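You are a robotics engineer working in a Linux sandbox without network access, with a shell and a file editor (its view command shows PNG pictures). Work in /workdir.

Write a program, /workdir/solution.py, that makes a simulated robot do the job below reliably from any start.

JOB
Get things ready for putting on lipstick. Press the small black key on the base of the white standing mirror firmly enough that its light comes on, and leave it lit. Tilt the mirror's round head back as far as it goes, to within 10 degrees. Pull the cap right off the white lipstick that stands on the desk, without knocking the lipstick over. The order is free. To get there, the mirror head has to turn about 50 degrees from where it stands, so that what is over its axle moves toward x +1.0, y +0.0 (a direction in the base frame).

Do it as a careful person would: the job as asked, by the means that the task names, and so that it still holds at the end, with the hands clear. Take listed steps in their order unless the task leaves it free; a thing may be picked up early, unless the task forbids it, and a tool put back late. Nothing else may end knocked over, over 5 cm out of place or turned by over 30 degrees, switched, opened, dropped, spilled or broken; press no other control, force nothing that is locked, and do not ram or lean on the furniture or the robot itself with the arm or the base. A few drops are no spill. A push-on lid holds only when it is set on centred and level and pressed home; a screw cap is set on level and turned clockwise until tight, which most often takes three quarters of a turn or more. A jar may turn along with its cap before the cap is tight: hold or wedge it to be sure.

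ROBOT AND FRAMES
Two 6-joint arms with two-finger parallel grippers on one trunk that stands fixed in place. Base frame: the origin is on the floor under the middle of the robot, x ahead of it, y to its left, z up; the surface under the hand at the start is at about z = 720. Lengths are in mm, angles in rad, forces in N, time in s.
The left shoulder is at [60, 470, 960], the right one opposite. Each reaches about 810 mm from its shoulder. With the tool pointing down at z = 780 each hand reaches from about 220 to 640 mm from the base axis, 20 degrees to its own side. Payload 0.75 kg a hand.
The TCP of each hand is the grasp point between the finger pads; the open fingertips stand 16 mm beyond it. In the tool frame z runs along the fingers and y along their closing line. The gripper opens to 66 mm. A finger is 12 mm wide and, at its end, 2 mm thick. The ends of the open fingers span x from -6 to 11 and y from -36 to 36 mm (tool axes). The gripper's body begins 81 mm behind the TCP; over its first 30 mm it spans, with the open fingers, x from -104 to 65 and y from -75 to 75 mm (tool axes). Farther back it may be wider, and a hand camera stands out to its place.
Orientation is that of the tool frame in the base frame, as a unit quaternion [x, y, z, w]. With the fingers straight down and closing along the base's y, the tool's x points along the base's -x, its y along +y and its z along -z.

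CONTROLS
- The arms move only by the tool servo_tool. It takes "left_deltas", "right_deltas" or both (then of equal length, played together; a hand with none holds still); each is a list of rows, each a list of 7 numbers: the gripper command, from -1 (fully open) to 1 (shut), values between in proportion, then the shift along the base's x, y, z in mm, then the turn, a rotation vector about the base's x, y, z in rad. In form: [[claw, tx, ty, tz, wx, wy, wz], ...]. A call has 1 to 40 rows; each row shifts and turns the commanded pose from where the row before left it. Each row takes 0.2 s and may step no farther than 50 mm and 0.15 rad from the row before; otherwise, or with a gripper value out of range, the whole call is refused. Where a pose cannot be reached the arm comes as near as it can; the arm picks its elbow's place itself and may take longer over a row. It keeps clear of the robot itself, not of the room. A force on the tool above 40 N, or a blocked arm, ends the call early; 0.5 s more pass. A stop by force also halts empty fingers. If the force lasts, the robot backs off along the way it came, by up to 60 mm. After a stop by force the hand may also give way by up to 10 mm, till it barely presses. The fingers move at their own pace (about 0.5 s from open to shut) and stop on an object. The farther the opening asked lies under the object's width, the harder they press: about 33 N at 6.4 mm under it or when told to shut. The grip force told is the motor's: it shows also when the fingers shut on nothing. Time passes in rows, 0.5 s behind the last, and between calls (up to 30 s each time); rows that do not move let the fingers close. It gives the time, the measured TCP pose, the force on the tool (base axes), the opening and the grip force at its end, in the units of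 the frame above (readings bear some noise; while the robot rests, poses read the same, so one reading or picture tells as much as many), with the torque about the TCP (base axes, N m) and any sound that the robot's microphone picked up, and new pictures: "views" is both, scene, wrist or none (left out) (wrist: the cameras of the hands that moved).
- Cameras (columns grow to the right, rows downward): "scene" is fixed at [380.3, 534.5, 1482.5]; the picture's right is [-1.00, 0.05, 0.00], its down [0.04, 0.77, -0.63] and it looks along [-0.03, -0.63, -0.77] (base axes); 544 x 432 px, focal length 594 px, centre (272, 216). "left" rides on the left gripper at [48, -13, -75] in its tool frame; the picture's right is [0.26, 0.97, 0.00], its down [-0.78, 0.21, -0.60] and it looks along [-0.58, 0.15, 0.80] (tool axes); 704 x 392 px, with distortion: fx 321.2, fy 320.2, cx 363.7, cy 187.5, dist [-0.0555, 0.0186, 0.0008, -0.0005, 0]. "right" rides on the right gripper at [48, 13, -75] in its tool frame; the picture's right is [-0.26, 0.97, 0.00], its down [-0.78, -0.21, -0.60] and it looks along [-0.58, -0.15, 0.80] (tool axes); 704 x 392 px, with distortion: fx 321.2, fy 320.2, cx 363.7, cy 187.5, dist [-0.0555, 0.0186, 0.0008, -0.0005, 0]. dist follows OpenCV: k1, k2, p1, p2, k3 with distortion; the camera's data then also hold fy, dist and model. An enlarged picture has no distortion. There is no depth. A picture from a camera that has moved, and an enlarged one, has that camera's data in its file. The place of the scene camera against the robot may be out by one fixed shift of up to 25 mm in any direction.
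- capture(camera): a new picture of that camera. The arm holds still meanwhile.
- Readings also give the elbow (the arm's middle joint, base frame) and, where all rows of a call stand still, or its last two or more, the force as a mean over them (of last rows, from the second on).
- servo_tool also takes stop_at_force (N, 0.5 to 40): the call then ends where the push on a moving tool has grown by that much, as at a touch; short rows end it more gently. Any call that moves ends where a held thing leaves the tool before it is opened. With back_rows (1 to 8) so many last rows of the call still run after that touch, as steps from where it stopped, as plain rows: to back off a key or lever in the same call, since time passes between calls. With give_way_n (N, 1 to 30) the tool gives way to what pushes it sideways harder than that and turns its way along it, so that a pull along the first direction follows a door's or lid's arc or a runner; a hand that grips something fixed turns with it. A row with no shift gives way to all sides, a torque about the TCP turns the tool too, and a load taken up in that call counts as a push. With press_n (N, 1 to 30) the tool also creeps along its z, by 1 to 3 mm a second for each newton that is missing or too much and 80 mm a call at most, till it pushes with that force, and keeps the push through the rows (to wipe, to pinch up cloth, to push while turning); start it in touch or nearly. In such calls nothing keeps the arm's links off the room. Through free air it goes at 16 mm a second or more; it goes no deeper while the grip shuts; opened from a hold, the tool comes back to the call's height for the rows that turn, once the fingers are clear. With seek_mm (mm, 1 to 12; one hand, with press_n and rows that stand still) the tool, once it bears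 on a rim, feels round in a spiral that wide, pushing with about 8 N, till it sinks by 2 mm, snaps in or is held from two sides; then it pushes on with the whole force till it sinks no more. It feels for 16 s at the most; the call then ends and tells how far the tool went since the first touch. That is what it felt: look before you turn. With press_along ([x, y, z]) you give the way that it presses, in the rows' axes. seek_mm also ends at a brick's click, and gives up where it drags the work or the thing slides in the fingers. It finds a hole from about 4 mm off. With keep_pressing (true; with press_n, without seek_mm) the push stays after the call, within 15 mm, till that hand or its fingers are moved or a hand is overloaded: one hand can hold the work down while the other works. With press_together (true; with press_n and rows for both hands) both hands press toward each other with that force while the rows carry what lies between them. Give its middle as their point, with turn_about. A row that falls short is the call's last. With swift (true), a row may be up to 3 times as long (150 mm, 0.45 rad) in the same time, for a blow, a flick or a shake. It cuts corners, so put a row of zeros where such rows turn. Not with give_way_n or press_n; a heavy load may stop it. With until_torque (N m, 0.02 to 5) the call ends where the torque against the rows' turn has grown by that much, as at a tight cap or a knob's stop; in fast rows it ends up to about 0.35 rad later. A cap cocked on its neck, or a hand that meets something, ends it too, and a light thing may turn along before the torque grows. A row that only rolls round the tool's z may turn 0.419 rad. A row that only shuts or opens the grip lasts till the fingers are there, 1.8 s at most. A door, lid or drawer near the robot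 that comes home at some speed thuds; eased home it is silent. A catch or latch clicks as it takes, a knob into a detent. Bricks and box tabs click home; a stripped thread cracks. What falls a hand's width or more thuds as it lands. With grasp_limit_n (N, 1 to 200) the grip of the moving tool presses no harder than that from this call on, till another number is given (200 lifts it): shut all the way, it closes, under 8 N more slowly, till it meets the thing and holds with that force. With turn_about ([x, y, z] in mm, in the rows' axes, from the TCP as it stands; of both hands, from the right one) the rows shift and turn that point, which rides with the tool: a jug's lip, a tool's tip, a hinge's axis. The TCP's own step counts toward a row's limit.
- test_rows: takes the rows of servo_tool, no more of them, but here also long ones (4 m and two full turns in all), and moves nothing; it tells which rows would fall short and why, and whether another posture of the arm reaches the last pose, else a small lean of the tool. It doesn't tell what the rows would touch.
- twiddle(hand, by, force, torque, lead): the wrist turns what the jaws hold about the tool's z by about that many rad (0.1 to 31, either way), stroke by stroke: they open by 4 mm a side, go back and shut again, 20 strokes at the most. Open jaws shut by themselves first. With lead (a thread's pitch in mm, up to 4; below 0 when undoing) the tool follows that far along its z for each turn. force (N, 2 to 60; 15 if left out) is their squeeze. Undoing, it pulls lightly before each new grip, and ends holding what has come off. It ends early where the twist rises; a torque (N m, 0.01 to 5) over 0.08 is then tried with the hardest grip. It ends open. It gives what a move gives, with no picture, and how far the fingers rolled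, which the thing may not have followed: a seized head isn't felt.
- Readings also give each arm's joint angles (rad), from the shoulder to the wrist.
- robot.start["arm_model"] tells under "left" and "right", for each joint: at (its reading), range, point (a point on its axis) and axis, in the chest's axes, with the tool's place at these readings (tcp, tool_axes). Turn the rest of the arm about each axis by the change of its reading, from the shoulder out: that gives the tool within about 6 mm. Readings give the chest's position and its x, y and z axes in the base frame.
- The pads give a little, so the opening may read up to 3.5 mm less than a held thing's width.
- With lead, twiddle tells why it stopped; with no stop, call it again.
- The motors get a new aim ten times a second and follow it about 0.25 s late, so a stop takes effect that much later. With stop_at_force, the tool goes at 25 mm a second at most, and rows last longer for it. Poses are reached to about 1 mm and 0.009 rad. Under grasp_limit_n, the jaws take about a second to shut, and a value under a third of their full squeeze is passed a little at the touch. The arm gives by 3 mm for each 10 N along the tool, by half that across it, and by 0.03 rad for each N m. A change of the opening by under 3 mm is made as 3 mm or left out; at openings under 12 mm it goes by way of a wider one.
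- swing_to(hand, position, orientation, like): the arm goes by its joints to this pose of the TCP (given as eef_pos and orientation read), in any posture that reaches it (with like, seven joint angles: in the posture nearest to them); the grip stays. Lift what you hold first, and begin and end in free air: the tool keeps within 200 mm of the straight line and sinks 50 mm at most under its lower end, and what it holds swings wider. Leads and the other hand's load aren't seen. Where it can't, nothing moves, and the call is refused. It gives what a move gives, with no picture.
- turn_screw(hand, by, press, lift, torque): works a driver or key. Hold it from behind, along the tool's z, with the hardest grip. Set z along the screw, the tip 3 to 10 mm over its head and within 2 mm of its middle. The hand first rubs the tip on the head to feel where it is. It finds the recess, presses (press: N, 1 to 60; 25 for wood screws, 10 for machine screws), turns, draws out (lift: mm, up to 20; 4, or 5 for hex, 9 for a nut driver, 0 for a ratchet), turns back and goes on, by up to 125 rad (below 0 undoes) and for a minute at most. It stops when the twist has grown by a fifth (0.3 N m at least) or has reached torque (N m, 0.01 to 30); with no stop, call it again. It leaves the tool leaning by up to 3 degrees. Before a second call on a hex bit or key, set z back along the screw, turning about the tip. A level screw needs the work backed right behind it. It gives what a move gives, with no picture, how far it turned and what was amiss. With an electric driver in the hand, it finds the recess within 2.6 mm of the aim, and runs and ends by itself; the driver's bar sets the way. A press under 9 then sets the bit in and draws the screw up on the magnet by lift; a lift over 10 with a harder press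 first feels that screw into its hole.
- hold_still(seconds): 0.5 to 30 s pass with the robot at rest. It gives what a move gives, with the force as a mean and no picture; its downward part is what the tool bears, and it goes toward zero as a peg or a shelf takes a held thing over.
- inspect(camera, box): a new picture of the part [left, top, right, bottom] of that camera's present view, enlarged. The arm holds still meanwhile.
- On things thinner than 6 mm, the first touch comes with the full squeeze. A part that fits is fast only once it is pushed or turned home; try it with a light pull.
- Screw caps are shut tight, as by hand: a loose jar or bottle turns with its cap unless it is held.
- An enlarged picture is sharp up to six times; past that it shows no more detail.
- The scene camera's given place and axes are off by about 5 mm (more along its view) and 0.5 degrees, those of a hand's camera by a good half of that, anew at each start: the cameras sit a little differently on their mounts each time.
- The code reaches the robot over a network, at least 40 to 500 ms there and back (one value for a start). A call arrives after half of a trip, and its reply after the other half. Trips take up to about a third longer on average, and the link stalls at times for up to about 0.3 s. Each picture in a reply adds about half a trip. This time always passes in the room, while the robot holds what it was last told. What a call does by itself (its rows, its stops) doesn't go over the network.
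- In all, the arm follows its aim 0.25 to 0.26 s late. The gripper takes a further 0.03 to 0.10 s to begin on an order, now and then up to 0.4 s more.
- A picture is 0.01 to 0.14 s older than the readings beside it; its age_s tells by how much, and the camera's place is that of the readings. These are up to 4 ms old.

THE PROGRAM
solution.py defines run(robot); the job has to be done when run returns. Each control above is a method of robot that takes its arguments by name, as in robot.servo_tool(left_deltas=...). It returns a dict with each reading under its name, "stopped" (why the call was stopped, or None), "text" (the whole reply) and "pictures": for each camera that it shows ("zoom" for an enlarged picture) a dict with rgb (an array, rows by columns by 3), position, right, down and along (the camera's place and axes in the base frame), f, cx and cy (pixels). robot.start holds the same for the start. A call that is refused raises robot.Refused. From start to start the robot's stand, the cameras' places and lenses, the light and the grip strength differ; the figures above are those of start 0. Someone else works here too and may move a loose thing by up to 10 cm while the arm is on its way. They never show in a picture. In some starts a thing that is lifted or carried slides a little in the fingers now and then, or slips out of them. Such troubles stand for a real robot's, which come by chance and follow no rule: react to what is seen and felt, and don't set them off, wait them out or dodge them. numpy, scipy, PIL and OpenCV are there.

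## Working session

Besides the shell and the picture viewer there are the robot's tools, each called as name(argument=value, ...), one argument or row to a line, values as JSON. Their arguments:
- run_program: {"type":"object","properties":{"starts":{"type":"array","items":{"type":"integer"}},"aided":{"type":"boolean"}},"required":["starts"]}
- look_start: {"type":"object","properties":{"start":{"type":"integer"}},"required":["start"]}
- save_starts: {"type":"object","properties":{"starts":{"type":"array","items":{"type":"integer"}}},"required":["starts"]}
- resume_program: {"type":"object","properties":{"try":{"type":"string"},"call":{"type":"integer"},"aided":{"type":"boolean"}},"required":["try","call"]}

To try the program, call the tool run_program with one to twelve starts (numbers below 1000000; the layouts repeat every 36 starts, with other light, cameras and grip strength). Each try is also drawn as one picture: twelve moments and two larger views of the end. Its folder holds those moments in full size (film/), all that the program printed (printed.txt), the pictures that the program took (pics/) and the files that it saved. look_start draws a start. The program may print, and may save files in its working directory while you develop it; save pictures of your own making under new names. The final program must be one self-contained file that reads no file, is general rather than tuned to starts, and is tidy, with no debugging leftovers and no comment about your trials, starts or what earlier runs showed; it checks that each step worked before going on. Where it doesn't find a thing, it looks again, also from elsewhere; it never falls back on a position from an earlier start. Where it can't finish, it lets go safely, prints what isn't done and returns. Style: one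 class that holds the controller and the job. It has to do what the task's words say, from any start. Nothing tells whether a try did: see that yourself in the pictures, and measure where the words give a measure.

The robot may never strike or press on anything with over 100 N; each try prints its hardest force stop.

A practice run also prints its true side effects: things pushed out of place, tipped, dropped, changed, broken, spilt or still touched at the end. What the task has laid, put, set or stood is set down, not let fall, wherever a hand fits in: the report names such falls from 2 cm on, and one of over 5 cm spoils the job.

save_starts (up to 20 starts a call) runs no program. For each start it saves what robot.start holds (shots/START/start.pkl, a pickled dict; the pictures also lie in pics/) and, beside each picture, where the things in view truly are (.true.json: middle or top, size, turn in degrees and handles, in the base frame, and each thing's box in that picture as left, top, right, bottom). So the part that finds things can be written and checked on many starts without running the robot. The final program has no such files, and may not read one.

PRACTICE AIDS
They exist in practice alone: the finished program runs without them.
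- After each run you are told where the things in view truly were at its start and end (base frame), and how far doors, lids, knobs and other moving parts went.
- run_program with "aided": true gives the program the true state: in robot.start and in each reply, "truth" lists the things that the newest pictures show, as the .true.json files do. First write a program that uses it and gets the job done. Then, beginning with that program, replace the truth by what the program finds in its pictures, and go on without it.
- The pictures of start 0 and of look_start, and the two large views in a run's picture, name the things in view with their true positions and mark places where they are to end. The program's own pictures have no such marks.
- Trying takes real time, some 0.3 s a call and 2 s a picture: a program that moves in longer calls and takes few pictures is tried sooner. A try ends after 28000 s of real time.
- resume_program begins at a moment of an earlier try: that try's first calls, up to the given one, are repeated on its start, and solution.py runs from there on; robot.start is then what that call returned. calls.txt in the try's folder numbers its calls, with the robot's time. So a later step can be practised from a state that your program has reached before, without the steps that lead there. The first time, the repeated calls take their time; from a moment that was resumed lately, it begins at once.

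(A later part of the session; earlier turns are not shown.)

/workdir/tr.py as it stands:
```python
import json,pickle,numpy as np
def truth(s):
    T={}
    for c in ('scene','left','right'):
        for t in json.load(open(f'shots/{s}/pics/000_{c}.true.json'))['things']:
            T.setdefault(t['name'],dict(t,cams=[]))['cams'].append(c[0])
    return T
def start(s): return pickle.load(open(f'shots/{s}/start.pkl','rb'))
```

```bash
cd /workdir; ls; ls src dev runs v; cat src/a_head.py src/b_kin.py
```

```text
dev
mont.py
pics
runs
shots
solution.py
src
start0
tr.py
v
dev:
D.pkl
base.py
cal.py
cam.py
e1.py
e2.py
e3.py
e4.py
e5.py
fing.py
kin.py
mfit.py
mfit2.py
off1.py
plot.py
stiff.py
vis.py

runs:
003_start6
004_start1
005_start1
005_start6
006_start14
007_start3

src:
a_head.py
b_kin.py
d_vis.py
e_plan.py

v:
a.png
scenes0.png
scenes1.png
scenes2.png
"""Lights the standing mirror, uncaps the lipstick and tilts the mirror's head back.

The joint readings have unknown zero offsets, so one Kalman filter estimates them together with the
places of the things, by matching the things' outlines to edges in the hand cameras' pictures.
Lengths are in mm, angles in rad unless a name or comment says degrees.
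"""
import cv2
import numpy as np
from scipy.spatial import cKDTree
from scipy.spatial.transform import Rotation

AHEAD, LEFT, UP = np.eye(3)
HANDS = ("left", "right")

# The arm and its gripper.
JOINTS = [0, 1, 3, 4, 5, 6]                      # the readings that belong to moving joints
BENT = np.array([0, 0, np.pi / 2, 0, 0, 0])      # reference posture of the kinematic model
STIFFNESS = np.array([43, 265, 227, 10, 37, 10]) * 1e3   # N mm per rad
FULL_OPEN = 66.0
TIP = np.array([7.0, 0.0, 17.0])                 # the fingertips' corner on the camera's side
FINGER_EDGES = [((12.8, 14.8, -10.0), (7.1, 4.0, 17.0)),   # y counts outward from the pad
                ((7.1, 0.0, 17.0), (-2.05, 0.0, 17.1)),
                ((-2.05, 0.0, 17.1), (-8.75, 1.85, -1.4))]

# The things, from their foot on the desk; the mirror's x points to its back, its y along the axle.
DESK_Z = 720.0
KEY = np.array([-42.0, 0.0, 18.0])
AXLE = np.array([0.0, 0.0, 210.0])
KEY_R, BASE_R, BASE_H, HEAD_R, GLASS_R, HEAD_HALF = 8.6, 66.2, 16.0, 90.2, 69.7, 8.3
POST_Y, BAR_Z, TUBE_R = 105.1, 31.5, 9.2
STICK_R, BAND_Z, BODY_H, CAP_H = 9.0, 24.0, 29.0, 44.0

# The filter's state, with the spread of each entry before anything is seen.
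ARM_SPREAD = [.03, .012, .012, .07, .03, .02] + [2.5] * 3 + [1] * 3 + [.006] * 3 + [3] * 3
SPREAD = {"left": ARM_SPREAD, "right": ARM_SPREAD,   # joint zeros, shoulder, tool shift, tool turn, camera
          "desk": [6],
          "mirror": [150, 150, .2, .1],              # x, y, yaw, tilt of the head
          "stick": [150, 150, .2, .004, .004],       # x, y, height, lean about x and y
          "cap": [150, 150, .2, .004, .004]}


def unit(v):
    return v / np.maximum(np.linalg.norm(v, axis=-1, keepdims=True), 1e-12)


def dot(a, b):
    return np.sum(a * b, axis=-1)


def apply(matrix, v):
    return np.einsum("...ij,...j->...i", matrix, v)


def transposed(matrix):
    return np.swapaxes(matrix, -1, -2)


def turn(vector):
    """Rotation matrices of rotation vectors."""
    vector = np.asarray(vector, float)
    return Rotation.from_rotvec(vector.reshape(-1, 3)).as_matrix().reshape(vector.shape + (3,))


def turn_between(start, end):
    """Rotation vectors, in base axes, that lead from one orientation to another."""
    step = end @ transposed(start)
    return Rotation.from_matrix(step.reshape(-1, 3, 3)).as_rotvec().reshape(step.shape[:-1])


def angle_about(axis, a, b):
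    return np.arctan2(dot(np.cross(a, b), axis), dot(a, b) - dot(a, axis) * dot(b, axis))


def heading(azimuth):
    a = np.radians(azimuth)
    return np.stack([np.cos(a), np.sin(a), 0 * a], -1)


def pointing(azimuth, pitch):
    """Tool axes with the fingers heading to azimuth, pitch below level (degrees), the camera underneath."""
    azimuth, pitch = np.broadcast_arrays(azimuth, np.radians(pitch))
    z = heading(azimuth) * np.cos(pitch)[..., None] - UP * np.sin(pitch)[..., None]
    y = heading(azimuth + 90)
    return np.stack([np.cross(y, z), y, z], -1)


def spokes(axis, count):
    a = np.arange(count)[:, None] * 2 * np.pi / count
    return np.cos(a) * np.cross(LEFT, axis) + np.sin(a) * LEFT


def circle(centre, axis, radius, count):
    """Points and tangents of a circle whose axis is square to y."""
    out = spokes(axis, count)
    return centre + radius * out, np.cross(axis, out)


def disc_outline(centre, axis, radius, half, edge, eye, count):
    """Silhouette of a thick disc with rounded edges."""
    out = spokes(axis, count)
    sight = eye - centre - radius * out
    rise = np.arctan(-dot(sight, out) / (dot(sight, axis) + 1e-9))[:, None]
    points = (radius - edge + edge * np.cos(rise)) * out + (np.sign(rise) * (half - edge) + edge * np.sin(rise)) * axis
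    return centre + points, np.cross(axis, out)


def rod_outline(start, end, radius, eye, count):
    """The two silhouette lines of a round rod."""
    start, end = np.asarray(start, float), np.asarray(end, float)
    along = unit(end - start)
    sight = eye - start - dot(eye - start, along) * along
    near = min(radius / np.linalg.norm(sight), 1.0)
    front, side = near * unit(sight), np.sqrt(1 - near ** 2) * np.cross(along, unit(sight))
    line = np.linspace(start, end, count)
    return np.vstack([line + radius * (front + side), line + radius * (front - side)]), np.tile(along, (2 * count, 1))


def sample(image, uv):
    """Bilinear values of an image at any array of pixel places."""
    flat = uv.reshape(-1, uv.shape[-2], 2).astype(np.float32)
    values = cv2.remap(image, flat[..., 0], flat[..., 1], cv2.INTER_LINEAR, borderMode=cv2.BORDER_REPLICATE)
    return values.reshape(uv.shape[:-1] + image.shape[2:])


class LipstickJob:
    """The controller of both arms and the job's three steps. A step that can't go on raises RuntimeError."""

    def __init__(self, robot):
        self.robot = robot
        self.reply = robot.start
        self.random = np.random.default_rng(0)
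        self.arms = {hand: self.read_arm(hand) for hand in HANDS}
        self.claw = dict.fromkeys(HANDS, -1.0)
        self.play = {hand: np.zeros(6) for hand in HANDS}
        self.lead = {hand: np.zeros(6) for hand in HANDS}
        ends = np.cumsum([len(spread) for spread in SPREAD.values()])
        self.slot = {name: np.arange(end - len(SPREAD[name]), end) for name, end in zip(SPREAD, ends)}
        self.state = np.zeros(ends[-1])
        self.state[self.slot["desk"]] = DESK_Z
        self.cov = np.diag(np.concatenate(list(SPREAD.values())) ** 2)
        self.known = set()
        self.views = []
        self.clutter = None

    # ---------------------------------------------------------------- kinematics

    def read_arm(self, hand):
        """The arm's model, brought to the reference posture, and its camera's nominal mount."""
        start = self.robot.start
        model, chest = start["arm_model"][hand], np.array(start["chest position"])
        arm = {"at": np.array(model["at"])[JOINTS], "range": np.array(model["range"])[JOINTS],
               "points": np.array(model["point"])[JOINTS] + chest, "axes": unit(np.array(model["axis"])[JOINTS]),
               "tcp": np.array(model["tcp"]) + chest,
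               "frame": Rotation.from_matrix(np.array(model["tool_axes"]).T).as_matrix()}
        picture = start["pictures"][hand]
        lens = Rotation.from_matrix(np.c_[picture["right"], picture["down"], picture["along"]]).as_matrix()
        arm["eye"], arm["lens"] = arm["frame"].T @ (picture["position"] - arm["tcp"]), arm["frame"].T @ lens
        arm["tcp"], arm["frame"], arm["points"], arm["axes"] = self.chain(arm, BENT)
        arm["at"] = BENT
        return arm

    @staticmethod
    def chain(arm, q):
        """TCP, tool axes, joint points and joint axes of the nominal arm at joint angles q."""
        steps = turn((q - arm["at"])[..., None] * arm["axes"])
        frame, shift = np.broadcast_to(np.eye(3), q.shape[:-1] + (3, 3)), np.zeros(q.shape[:-1] + (3,))
        points, axes = [], []
        for j, (point, axis) in enumerate(zip(arm["points"], arm["axes"])):
            points.append(frame @ point + shift)
            axes.append(frame @ axis)
            frame = frame @ steps[..., j, :, :]
            shift = points[-1] - frame @ point
        return frame @ arm["tcp"] + shift, frame @ arm["frame"], np.stack(points, -2), np.stack(axes, -2)

    def joints(self, hand):
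        return np.array(self.reply[hand + "_joint angles"])[JOINTS]

    def pose(self, hand, q=None, state=None):
        """Where the tool truly is at joint readings q, as far as the filter knows."""
        fault = (self.state if state is None else state)[self.slot[hand]]
        tcp, frame, _, _ = self.chain(self.arms[hand], (self.joints(hand) if q is None else q) + fault[:6])
        return tcp + fault[6:9] + frame @ fault[9:12], frame @ turn(fault[12:15])

    def solve(self, hand, tcp, frame):
        """Joint readings that truly put the tool at a pose, and by how many rad they keep off limits and singularities."""
        arm, fault = self.arms[hand], self.state[self.slot[hand]]
        axes, (_, shoulder, elbow, _, wrist, _) = arm["axes"], arm["points"]
        frame = frame @ turn(-fault[12:15])
        reach = tcp - fault[6:9] - frame @ (fault[9:12] + arm["frame"].T @ (arm["tcp"] - wrist)) - shoulder
        upper, fore = elbow - shoulder, wrist - elbow
        waist = angle_about(axes[0], wrist - shoulder, reach)
        cosine = (dot(reach, reach) - upper @ upper - fore @ fore) / (2 * np.linalg.norm(upper) * np.linalg.norm(fore))
        bend = np.arccos(np.clip(cosine, -1, 1)) - angle_about(axes[2], upper, fore)
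        swung, bent = turn(waist[..., None] * axes[0]), turn(bend[..., None] * axes[2])
        lift = angle_about(axes[1], upper + bent @ fore, apply(transposed(swung), reach))
        basis = np.c_[axes[3], axes[4], np.cross(axes[3], axes[4])]
        m = transposed(swung @ turn(lift[..., None] * axes[1]) @ bent @ basis) @ frame @ arm["frame"].T @ basis
        roll, spin = np.arctan2(m[..., 1, 0], -m[..., 2, 0]), np.arctan2(m[..., 0, 1], m[..., 0, 2])
        flex = np.arccos(np.clip(m[..., 0, 0], -1, 1))
        q = np.stack(np.broadcast_arrays(waist, lift, bend, roll, flex, spin * np.sign(axes[5] @ axes[3])), -1)
        q = q + BENT - fault[:6]
        room = np.minimum(q - arm["range"][:, 0], arm["range"][:, 1] - q).min(-1)
        return q, np.minimum(room, np.minimum(q[..., 4] - .15, q[..., 2] - .2))
```

```bash
cd /workdir; cat src/d_vis.py src/e_plan.py; cat dev/off1.py
```

```text
    # ---------------------------------------------------------------- the things

    def desk(self):
        return self.state[self.slot["desk"]][0]

    def place(self, thing, state=None):
        """The foot and the axes of a thing."""
        state = self.state if state is None else state
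        values, desk = state[self.slot[thing]], state[self.slot["desk"]][0]
        if thing == "mirror":
            return np.array([values[0], values[1], desk]), turn(values[2] * UP)
        return values[:3] + desk * UP, turn([values[3], values[4], 0])

    def tilt(self):
        return self.state[self.slot["mirror"]][3]

    @staticmethod
    def mirror_outline(eye, tilt):
        back = turn(tilt * LEFT) @ AHEAD
        parts = [circle(KEY - .7 * UP, UP, KEY_R, 16),
                 disc_outline(BASE_H / 2 * UP, UP, BASE_R, BASE_H / 2, 2.3, eye, 48),
                 rod_outline([0, -80, BAR_Z], [0, 80, BAR_Z], TUBE_R, eye, 10),
                 rod_outline([0, POST_Y, 70], [0, POST_Y, 195], TUBE_R, eye, 10),
                 rod_outline([0, -POST_Y, 70], [0, -POST_Y, 195], TUBE_R, eye, 10),
                 disc_outline(AXLE - .5 * back, back, HEAD_R, HEAD_HALF, 3.2, eye, 48),
                 circle(AXLE - HEAD_HALF * back, back, GLASS_R, 48)]
        points, tangents = map(np.vstack, zip(*parts))
        part = np.repeat(np.arange(len(parts)), [len(p) for p, _ in parts])
        sight = eye - points
        share = dot(AXLE - points, back) / (sight @ back + 1e-9)
        behind_head = (share > 0) & (np.linalg.norm(points + share[:, None] * sight - AXLE, axis=1) < HEAD_R + 5)
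        share = -points[:, 0] / (sight[:, 0] + 1e-9)
        _, y, z = np.abs(points + share[:, None] * sight - BAR_Z * UP).T
        behind_bar = (share > 0) & (z < 16) & (y < POST_Y + TUBE_R)
        hidden = behind_head & (part < 5) | behind_bar & (part < 2) | (part == 6) & ((eye - AXLE) @ back > 0)
        return points, tangents, ~hidden

    @staticmethod
    def tube_outline(eye, height, rings):
        """An upright tube of the lipstick's width, with the near halves of rings at the given heights."""
        parts = [rod_outline(2 * UP, (height - 2) * UP, STICK_R, eye, int(height / 4))]
        parts += [circle(z * UP, UP, STICK_R - .2, 20) for z in rings]
        points, tangents = map(np.vstack, zip(*parts))
        shown = dot(points[:, :2], unit(eye[:2])) > .4 * STICK_R
        shown[:len(parts[0][0])] = True
        if eye[2] > height + 25:
            shown |= points[:, 2] == height
        return points, tangents, shown

    def outline(self, view, thing, state):
        """Points and tangents of a thing's edges in the base frame, and which of them face the camera."""
        if thing == "fingers":
            foot, axes = self.pose(view["hand"], view["q"], state)
            lines = [(np.add(line, [0, view["half"], 0]) * [1, side, 1])[::side]
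                     for side in (1, -1) for line in FINGER_EDGES]
            points = np.vstack([np.linspace(a, b, 14)[2:-2] for a, b in lines])
            tangents = np.repeat([unit(b - a) for a, b in lines], 10, axis=0)
            return foot + points @ axes.T, tangents @ axes.T, np.ones(len(points), bool)
        foot, axes = self.place(thing, state)
        eye = axes.T @ (self.camera(view, state)[0] - foot)
        if thing == "mirror":
            points, tangents, shown = self.mirror_outline(eye, state[self.slot[thing]][3])
        elif thing == "cap":
            points, tangents, shown = self.tube_outline(eye, CAP_H, (0, CAP_H))
        elif "cap" in self.known:
            points, tangents, shown = self.tube_outline(eye, BAND_Z, (0,))
        else:
            points, tangents, shown = self.tube_outline(eye, BODY_H + CAP_H, (0, BAND_Z, BODY_H, BODY_H + CAP_H))
        return foot + points @ axes.T, tangents @ axes.T, shown

    # ---------------------------------------------------------------- pictures

    def camera(self, view, state=None):
        state = self.state if state is None else state
        arm, (tcp, frame) = self.arms[view["hand"]], self.pose(view["hand"], view["q"], state)
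        return tcp + frame @ (arm["eye"] + state[self.slot[view["hand"]]][15:]), frame @ arm["lens"]

    def project(self, view, points, state=None):
        """Pixel places of base-frame points; what lies behind the camera lands far outside the picture."""
        eye, axes = self.camera(view, state)
        local, picture = (points - eye) @ axes, view["picture"]
        depth = np.maximum(local[..., 2], 1e-3)
        x, y = local[..., 0] / depth, local[..., 1] / depth
        k1, k2, p1, p2, k3 = picture.get("dist", np.zeros(5))
        r = np.minimum(x * x + y * y, 4)
        grow = 1 + r * (k1 + r * (k2 + r * k3))
        x, y = x * grow + p1 * 2 * x * y + p2 * (r + 2 * x * x), y * grow + p1 * (r + 2 * y * y) + p2 * 2 * x * y
        uv = np.stack([picture["cx"] + picture["f"] * x, picture["cy"] + picture.get("fy", picture["f"]) * y], -1)
        return np.where(local[..., 2:] > 5, np.clip(uv, -1e4, 1e4), -1e4)

    @staticmethod
    def lookup(image, uv, layer=Ellipsis):
        """Nearest pixel values; zero outside the picture."""
        u, v = np.moveaxis(np.round(uv).astype(int), -1, 0)
        rows, columns = image.shape[-2:]
        inside = (u >= 2) & (u < columns - 2) & (v >= 2) & (v < rows - 2)
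        return image[layer, np.clip(v, 0, rows - 1), np.clip(u, 0, columns - 1)] * inside

    def make_view(self, hand, picture):
        """A picture with its joint readings, its log brightness and colour, and the part that no gripper hides."""
        logs = np.log(cv2.GaussianBlur(picture["rgb"].astype(np.float32), (0, 0), .8) + 12)
        red, green, blue = np.moveaxis(logs, -1, 0)
        view = {"hand": hand, "picture": picture, "q": self.joints(hand), "half": self.reply[hand + "_opening"] / 2,
                "tones": np.dstack([logs.mean(2), 1.5 * (red - blue), 1.5 * green - .75 * (red + blue)]),
                "free": np.ones(red.shape, bool), "edges": {}, "found": set()}
        if hand not in self.known and self.match(view, "fingers"):
            self.known.add(hand)
        hidden = np.zeros(red.shape, np.uint8)
        tcp, frame = self.pose(hand)
        finger = np.array([(7.1, 0, 17), (7.1, 4, 17), (-2, 0, 17), (30, 0, -48), (30, 22, -48), (-26, 0, -48)])
        for side in (1, -1):
            corners = self.project(view, tcp + ((finger + view["half"] * LEFT) * [1, side, 1]) @ frame.T)
            cv2.fillConvexPoly(hidden, cv2.convexHull(corners.astype(np.int32)), 1)
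        other = HANDS[1 - HANDS.index(hand)]
        centres, radii = self.hand_balls(other, self.joints(other), self.reply[other + "_opening"])
        distances = np.linalg.norm(centres - self.camera(view)[0], axis=1)
        for (u, v), radius in zip(self.project(view, centres), picture["f"] * radii / distances):
            cv2.circle(hidden, (int(u), int(v)), int(radius) + 1, 1, -1)
        view["free"] = cv2.dilate(hidden, np.ones((9, 9))) == 0
        return view

    @staticmethod
    def edge_layers(view, width):
        """For each of 8 directions, how much more edge lies within width pixels than is usual thereabouts."""
        if width not in view["edges"]:
            du, dv = (cv2.Sobel(view["tones"], cv2.CV_32F, *order, scale=1 / 8) for order in ((1, 0), (0, 1)))
            layers = []
            for angle in np.arange(8) * np.pi / 8:
                c, s = float(np.cos(angle)), float(np.sin(angle))
                edge = np.linalg.norm(c * du + s * dv, axis=2) - 1.5 * np.linalg.norm(c * dv - s * du, axis=2)
                edge = cv2.dilate(np.clip(edge / .04, 0, 1) * view["free"], np.ones((width, width)))
                edge = cv2.GaussianBlur(edge, (0, 0), width / 2)
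                layers.append((edge - .7 * cv2.blur(edge, (6 * width, 6 * width))) * view["free"])
            view["edges"][width] = np.array(layers)
        return view["edges"][width]

    @staticmethod
    def nearest_edges(view, uv, normals, reach, dark_inside):
        """Offset along each normal to the likeliest edge, and that edge's strength."""
        steps = np.arange(-reach - 1.5, reach + 1.51, .5)
        line = uv[:, None] + steps[:, None] * normals[:, None]
        along = 1.5 * normals[:, None, ::-1] * [-1, 1]
        profile = sum(sample(view["tones"], line + side * along) for side in (-1, 0, 1)) / 3
        slope, steps = (profile[:, 4:] - profile[:, :-4]) / 2, steps[3:-3]
        slope = np.maximum(slope[..., 0], 0) if dark_inside else np.linalg.norm(slope, axis=2)
        before, here, after = slope[:, :-2], slope[:, 1:-1], slope[:, 2:]
        peaks = here * (here >= before) * (here > after)
        best = np.arange(len(uv)), np.argmax(np.minimum(peaks, .05 + peaks / 4) * np.exp(-(steps / reach) ** 2), axis=1)
        fine = (before - after)[best] / np.minimum((before - 2 * here + after)[best], -1e-9) / 4
        return steps[best[1]] + np.clip(fine, -.5, .5), peaks[best]

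    def linearise(self, view, thing, state, entries):
        """The seen outline's pixels and normals, and how the pixels move with the given entries of the state."""
        points, tangents, shown = self.outline(view, thing, state)
        uv = self.project(view, points, state)
        shown = shown & self.lookup(view["free"], uv)
        normals = unit(self.project(view, points + .2 * tangents, state) - uv)[:, ::-1] * [-1, 1]
        slopes = []
        for entry in entries:
            nudged = state + 1e-5 * (np.arange(len(state)) == entry)
            slopes.append((self.project(view, self.outline(view, thing, nudged)[0], nudged) - uv) / 1e-5)
        return uv[shown], normals[shown], np.stack(slopes, -1)[shown]

    def align(self, view, thing, prior, cov):
        """Fits a thing's outline to the picture. Gives the share of it that lies on edges, the state and its covariance."""
        arm = self.slot[view["hand"]]
        entries = arm[15:] if thing == "fingers" else np.r_[arm, self.slot["desk"], self.slot[thing]]
        least = 60 if thing == "mirror" else 14
        own = cov[np.ix_(entries, entries)]
        state = prior.copy()
        for width, shrink in ((11, 1.2), (7, .4), (4, .15)):
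            uv, normals, slopes = self.linearise(view, thing, state, entries)
            if len(uv) < least:
                return 0.0, prior, cov
            draws = shrink * self.random.normal(size=(3000, len(entries))) @ np.linalg.cholesky(own).T
            draws[0] = 0
            shifts = np.einsum("pck,dk->dpc", slopes, draws, optimize=True)
            if shifts.std() > width / 8:
                layer = np.round(np.arctan2(normals[:, 1], normals[:, 0]) * 8 / np.pi).astype(int) % 8
                scores = self.lookup(self.edge_layers(view, width), uv + shifts, layer).sum(1)
                state[entries] += draws[np.argmax(scores)]
        for reach in (7, 6, 5, 4, 3, 3):
            uv, normals, slopes = self.linearise(view, thing, state, entries)
            if len(uv) < least:
                return 0.0, prior, cov
            offsets, strength = self.nearest_edges(view, uv, normals, reach, thing == "fingers")
            weights = np.sqrt(np.minimum(strength / .04, 1) / (1 + (4 * offsets / reach) ** 2))
            rows = np.zeros((len(uv), len(state)))
            rows[:, entries] = np.einsum("pc,pck->pk", normals, slopes) * weights[:, None]
            gain = np.linalg.solve(rows @ cov @ rows.T + np.eye(len(uv)), rows @ cov).T
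            state = prior + gain @ (weights * offsets + rows @ (state - prior))
        change = (state - prior)[entries]
        plausible = change @ np.linalg.solve(own, change) < 60
        cov = cov - gain @ rows @ cov
        return plausible * np.mean((np.abs(offsets) < 1) & (strength > .012)), state, (cov + cov.T) / 2

    def loosened(self, thing, spread):
        """The covariance after a thing may have moved by about so much."""
        cov, entries = self.cov.copy(), self.slot[thing][:len(spread)]
        cov[entries, entries] += np.square(spread)
        return cov

    def match(self, view, thing, spread=()):
        """Looks for a thing where it is expected, give or take spread, and learns from it if it is there."""
        share, state, cov = self.align(view, thing, self.state, self.loosened(thing, spread) if spread else self.cov)
        return self.accept(view, thing, share, state, cov)

    def accept(self, view, thing, share, state, cov):
        if share < .68:
            return False
        self.state, self.cov = state, cov
        view["found"].add(thing)
        return True

    def likely_spots(self, view, thing):
        """The few places on the desk that look most like the mirror's key, or like the upright white tube."""
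        spots = np.mgrid[150:750:3, -500:500:3].reshape(2, -1).T @ np.eye(2, 3) + self.desk() * UP
        spots = spots[self.lookup(view["free"], self.project(view, spots + KEY[2] * UP))]
        bright, warmth = view["tones"][..., 0], view["tones"][..., 1]
        white = view["free"] * np.clip((np.median(self.lookup(warmth, self.project(view, spots))) - warmth) / .2, 0, 1)
        if thing == "mirror":
            inner = self.project(view, spots[:, None] + KEY[2] * UP + 6 * spokes(UP, 8))
            outer = self.project(view, spots[:, None] + BASE_H * UP + 15 * spokes(UP, 12))
            contrast = np.sort(self.lookup(bright, outer), axis=1)[:, 1] - self.lookup(bright, inner).mean(1)
            scores = np.minimum(contrast, .8) * self.lookup(white, outer).mean(1)
        else:
            height = CAP_H if thing == "cap" else BODY_H + CAP_H
            side = unit(np.cross(UP, spots - self.camera(view)[0]))[:, None]
            line = spots[:, None] + np.linspace(4, height - 2, 10)[:, None] * UP
            across = unit(self.project(view, line + UP) - self.project(view, line))[..., ::-1] * [-1, 1]
            layer = np.round(np.arctan2(across[..., 1], across[..., 0]) * 8 / np.pi).astype(int) % 8
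            edges = [self.lookup(self.edge_layers(view, 4), self.project(view, line + s * STICK_R * side), layer).mean(1)
                     for s in (1, -1)]
            inside = self.lookup(white * (bright > 4.2), self.project(view, line)).mean(1)
            foot = spots[:, None] + 15 * spokes(UP, 8)
            scores = (np.minimum(*edges) + .2) * inside * (1 - self.lookup(white, self.project(view, foot)).mean(1))
        best = []
        while len(best) < 4 and len(spots) and scores.max() > .04:
            best.append(spots[np.argmax(scores)])
            scores[np.linalg.norm(spots - best[-1], axis=1) < 15] = 0
        return best

    def search(self, view, thing):
        """Looks for a thing anywhere in the picture, whatever was known of its place."""
        entries, results = self.slot[thing], []
        cov = self.cov.copy()
        cov[entries, :] = cov[:, entries] = 0
        cov[entries, entries] = np.square(SPREAD[thing])
        for spot in self.likely_spots(view, thing):
            state, mark = self.state.copy(), KEY if thing == "mirror" else 30 * UP
            state[entries] = np.r_[spot[:2] - mark[:2], (0, self.tilt()) if thing == "mirror" else (0, 0, 0)]

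            def mark_pixel(values):
                foot, axes = self.place(thing, values)
                return self.project(view, foot + axes @ mark, values)

            rows = np.array([mark_pixel(state + nudge) - mark_pixel(state) for nudge in 1e-5 * np.eye(len(state))]).T / 1e-5
            pinned = cov - cov @ rows.T @ np.linalg.solve(rows @ cov @ rows.T + 16 * np.eye(2), rows @ cov)
            results.append(self.align(view, thing, state, (pinned + pinned.T) / 2))
            if results[-1][0] > .85:
                break
        return bool(results) and self.accept(view, thing, *max(results, key=lambda result: result[0]))

    # ---------------------------------------------------------------- clearances

    def hand_balls(self, hand, q, opening):
        """Centres and radii of balls that cover a hand and its forearm at joint readings q."""
        balls = [(x, y, -94, 15) for x in (-15, 15) for y in np.linspace(-62, 62, 7)]
        balls += [(-82, 0, -112, 30), (-45, 0, -112, 20), (52, 13 if hand == "right" else -13, -82, 14)]
        balls += [(0, 0, z, 36) for z in (-130, -165, -200)]
        for z in (15, 9, 2, -7, -18, -31, -46, -65):
            width, radius = min(4.6 + .36 * (17 - z), 26), min(1.5 + .12 * (17 - z), 9)
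            balls += [(2.5 + x * (width - radius), side * (opening / 2 + radius), z, radius)
                      for x in (-1, 1) for side in (-1, 1)]
        balls = np.array(balls)
        tcp, frame = self.pose(hand, q)
        points = self.chain(self.arms[hand], q + self.state[self.slot[hand]][:6])[2]
        forearm = np.linspace(points[..., 4, :], points[..., 2, :], 7, axis=-2)[..., 1:, :]
        centres = np.concatenate([tcp[..., None, :] + balls[:, :3] @ transposed(frame), forearm], -2)
        return centres, np.r_[balls[:, 3], [30] * 6]

import sys,glob,time,pickle; sys.path.insert(0,'.')
exec(''.join(open(f'src/{n}.py').read() for n in('a_head','b_kin','d_vis','e_plan')))
from tr import *
np.set_printoptions(precision=2,suppress=True,linewidth=170)
class Fake:
    def __init__(s,st): s.start=st
class T(LipstickJob):
    def accept(s,view,thing,share,state,cov):
        view.setdefault('log',[]).append((thing[:4],round(float(share),2))); return super().accept(view,thing,share,state,cov)
    def draw(s,view,label=''):
        im=view['picture']['rgb'].copy(); im[~view['free'],2]=120
        for th in view['found']:
            P,_,sh=s.outline(view,th,s.state); uv=s.project(view,P)
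            for u in uv[sh]: cv2.circle(im,tuple((u*8).round().astype(int).tolist()),9,(255,0,0),-1,cv2.LINE_AA,3)
        cv2.putText(im,label+' '+str(view.get('log','')),(5,380),0,.5,(255,255,0),1); return im
def grid(ims,cols,out='v/a.png',scale=1):
    ims=list(ims)+[ims[0]*0]*(-len(ims)%cols); W=np.vstack([np.hstack(ims[i:i+cols]) for i in range(0,len(ims),cols)])
    cv2.imwrite(out,cv2.resize(W,None,fx=scale,fy=scale,interpolation=cv2.INTER_AREA)[...,::-1])
if __name__=='__main__':
  for s in(1,6):
    j=T(Fake(start(s))); ims=[]
    for h in HANDS:
        q=j.joints(h)+np.array([.1,.2,.1,.5,-.6,.3]); p,R=j.pose(h,q); print('ik',j.solve(h,p,R)[0]-q,j.solve(h,p,R)[1])
        print(h,j.make_view(h,j.reply['pictures'][h])['log'],j.state[j.slot[h]][15:])
    for f in sorted(glob.glob(f'runs/005_start{s}/[LR]??.pkl')):
        e=pickle.load(open(f,'rb')); h='left' if f[-7]=='L' else 'right'; j.reply=e['last']; t=time.time()
        i=j.slot[h][9:15]; j.cov[i,i]+=np.array([.5]*3+[.0015]*3)**2
        v=j.make_view(h,e['pic'])
        for th in('mirror','stick'):
            if th in j.known: j.match(v,th)
            elif j.search(v,th): j.known.add(th)
        print(f[-7:-4],v.get('log'),'%.1fs'%(time.time()-t),j.state[j.slot['mirror']]*[1,1,57.3,57.3],j.state[j.slot['stick']][:2],'%.1f'%j.desk(),np.degrees(j.state[j.slot[h]][:6]).round(1))
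        ims.append(j.draw(v,f[-7:-4]))
  grid([ims[i] for i in(0,7,15,17,23,28)],2)
```

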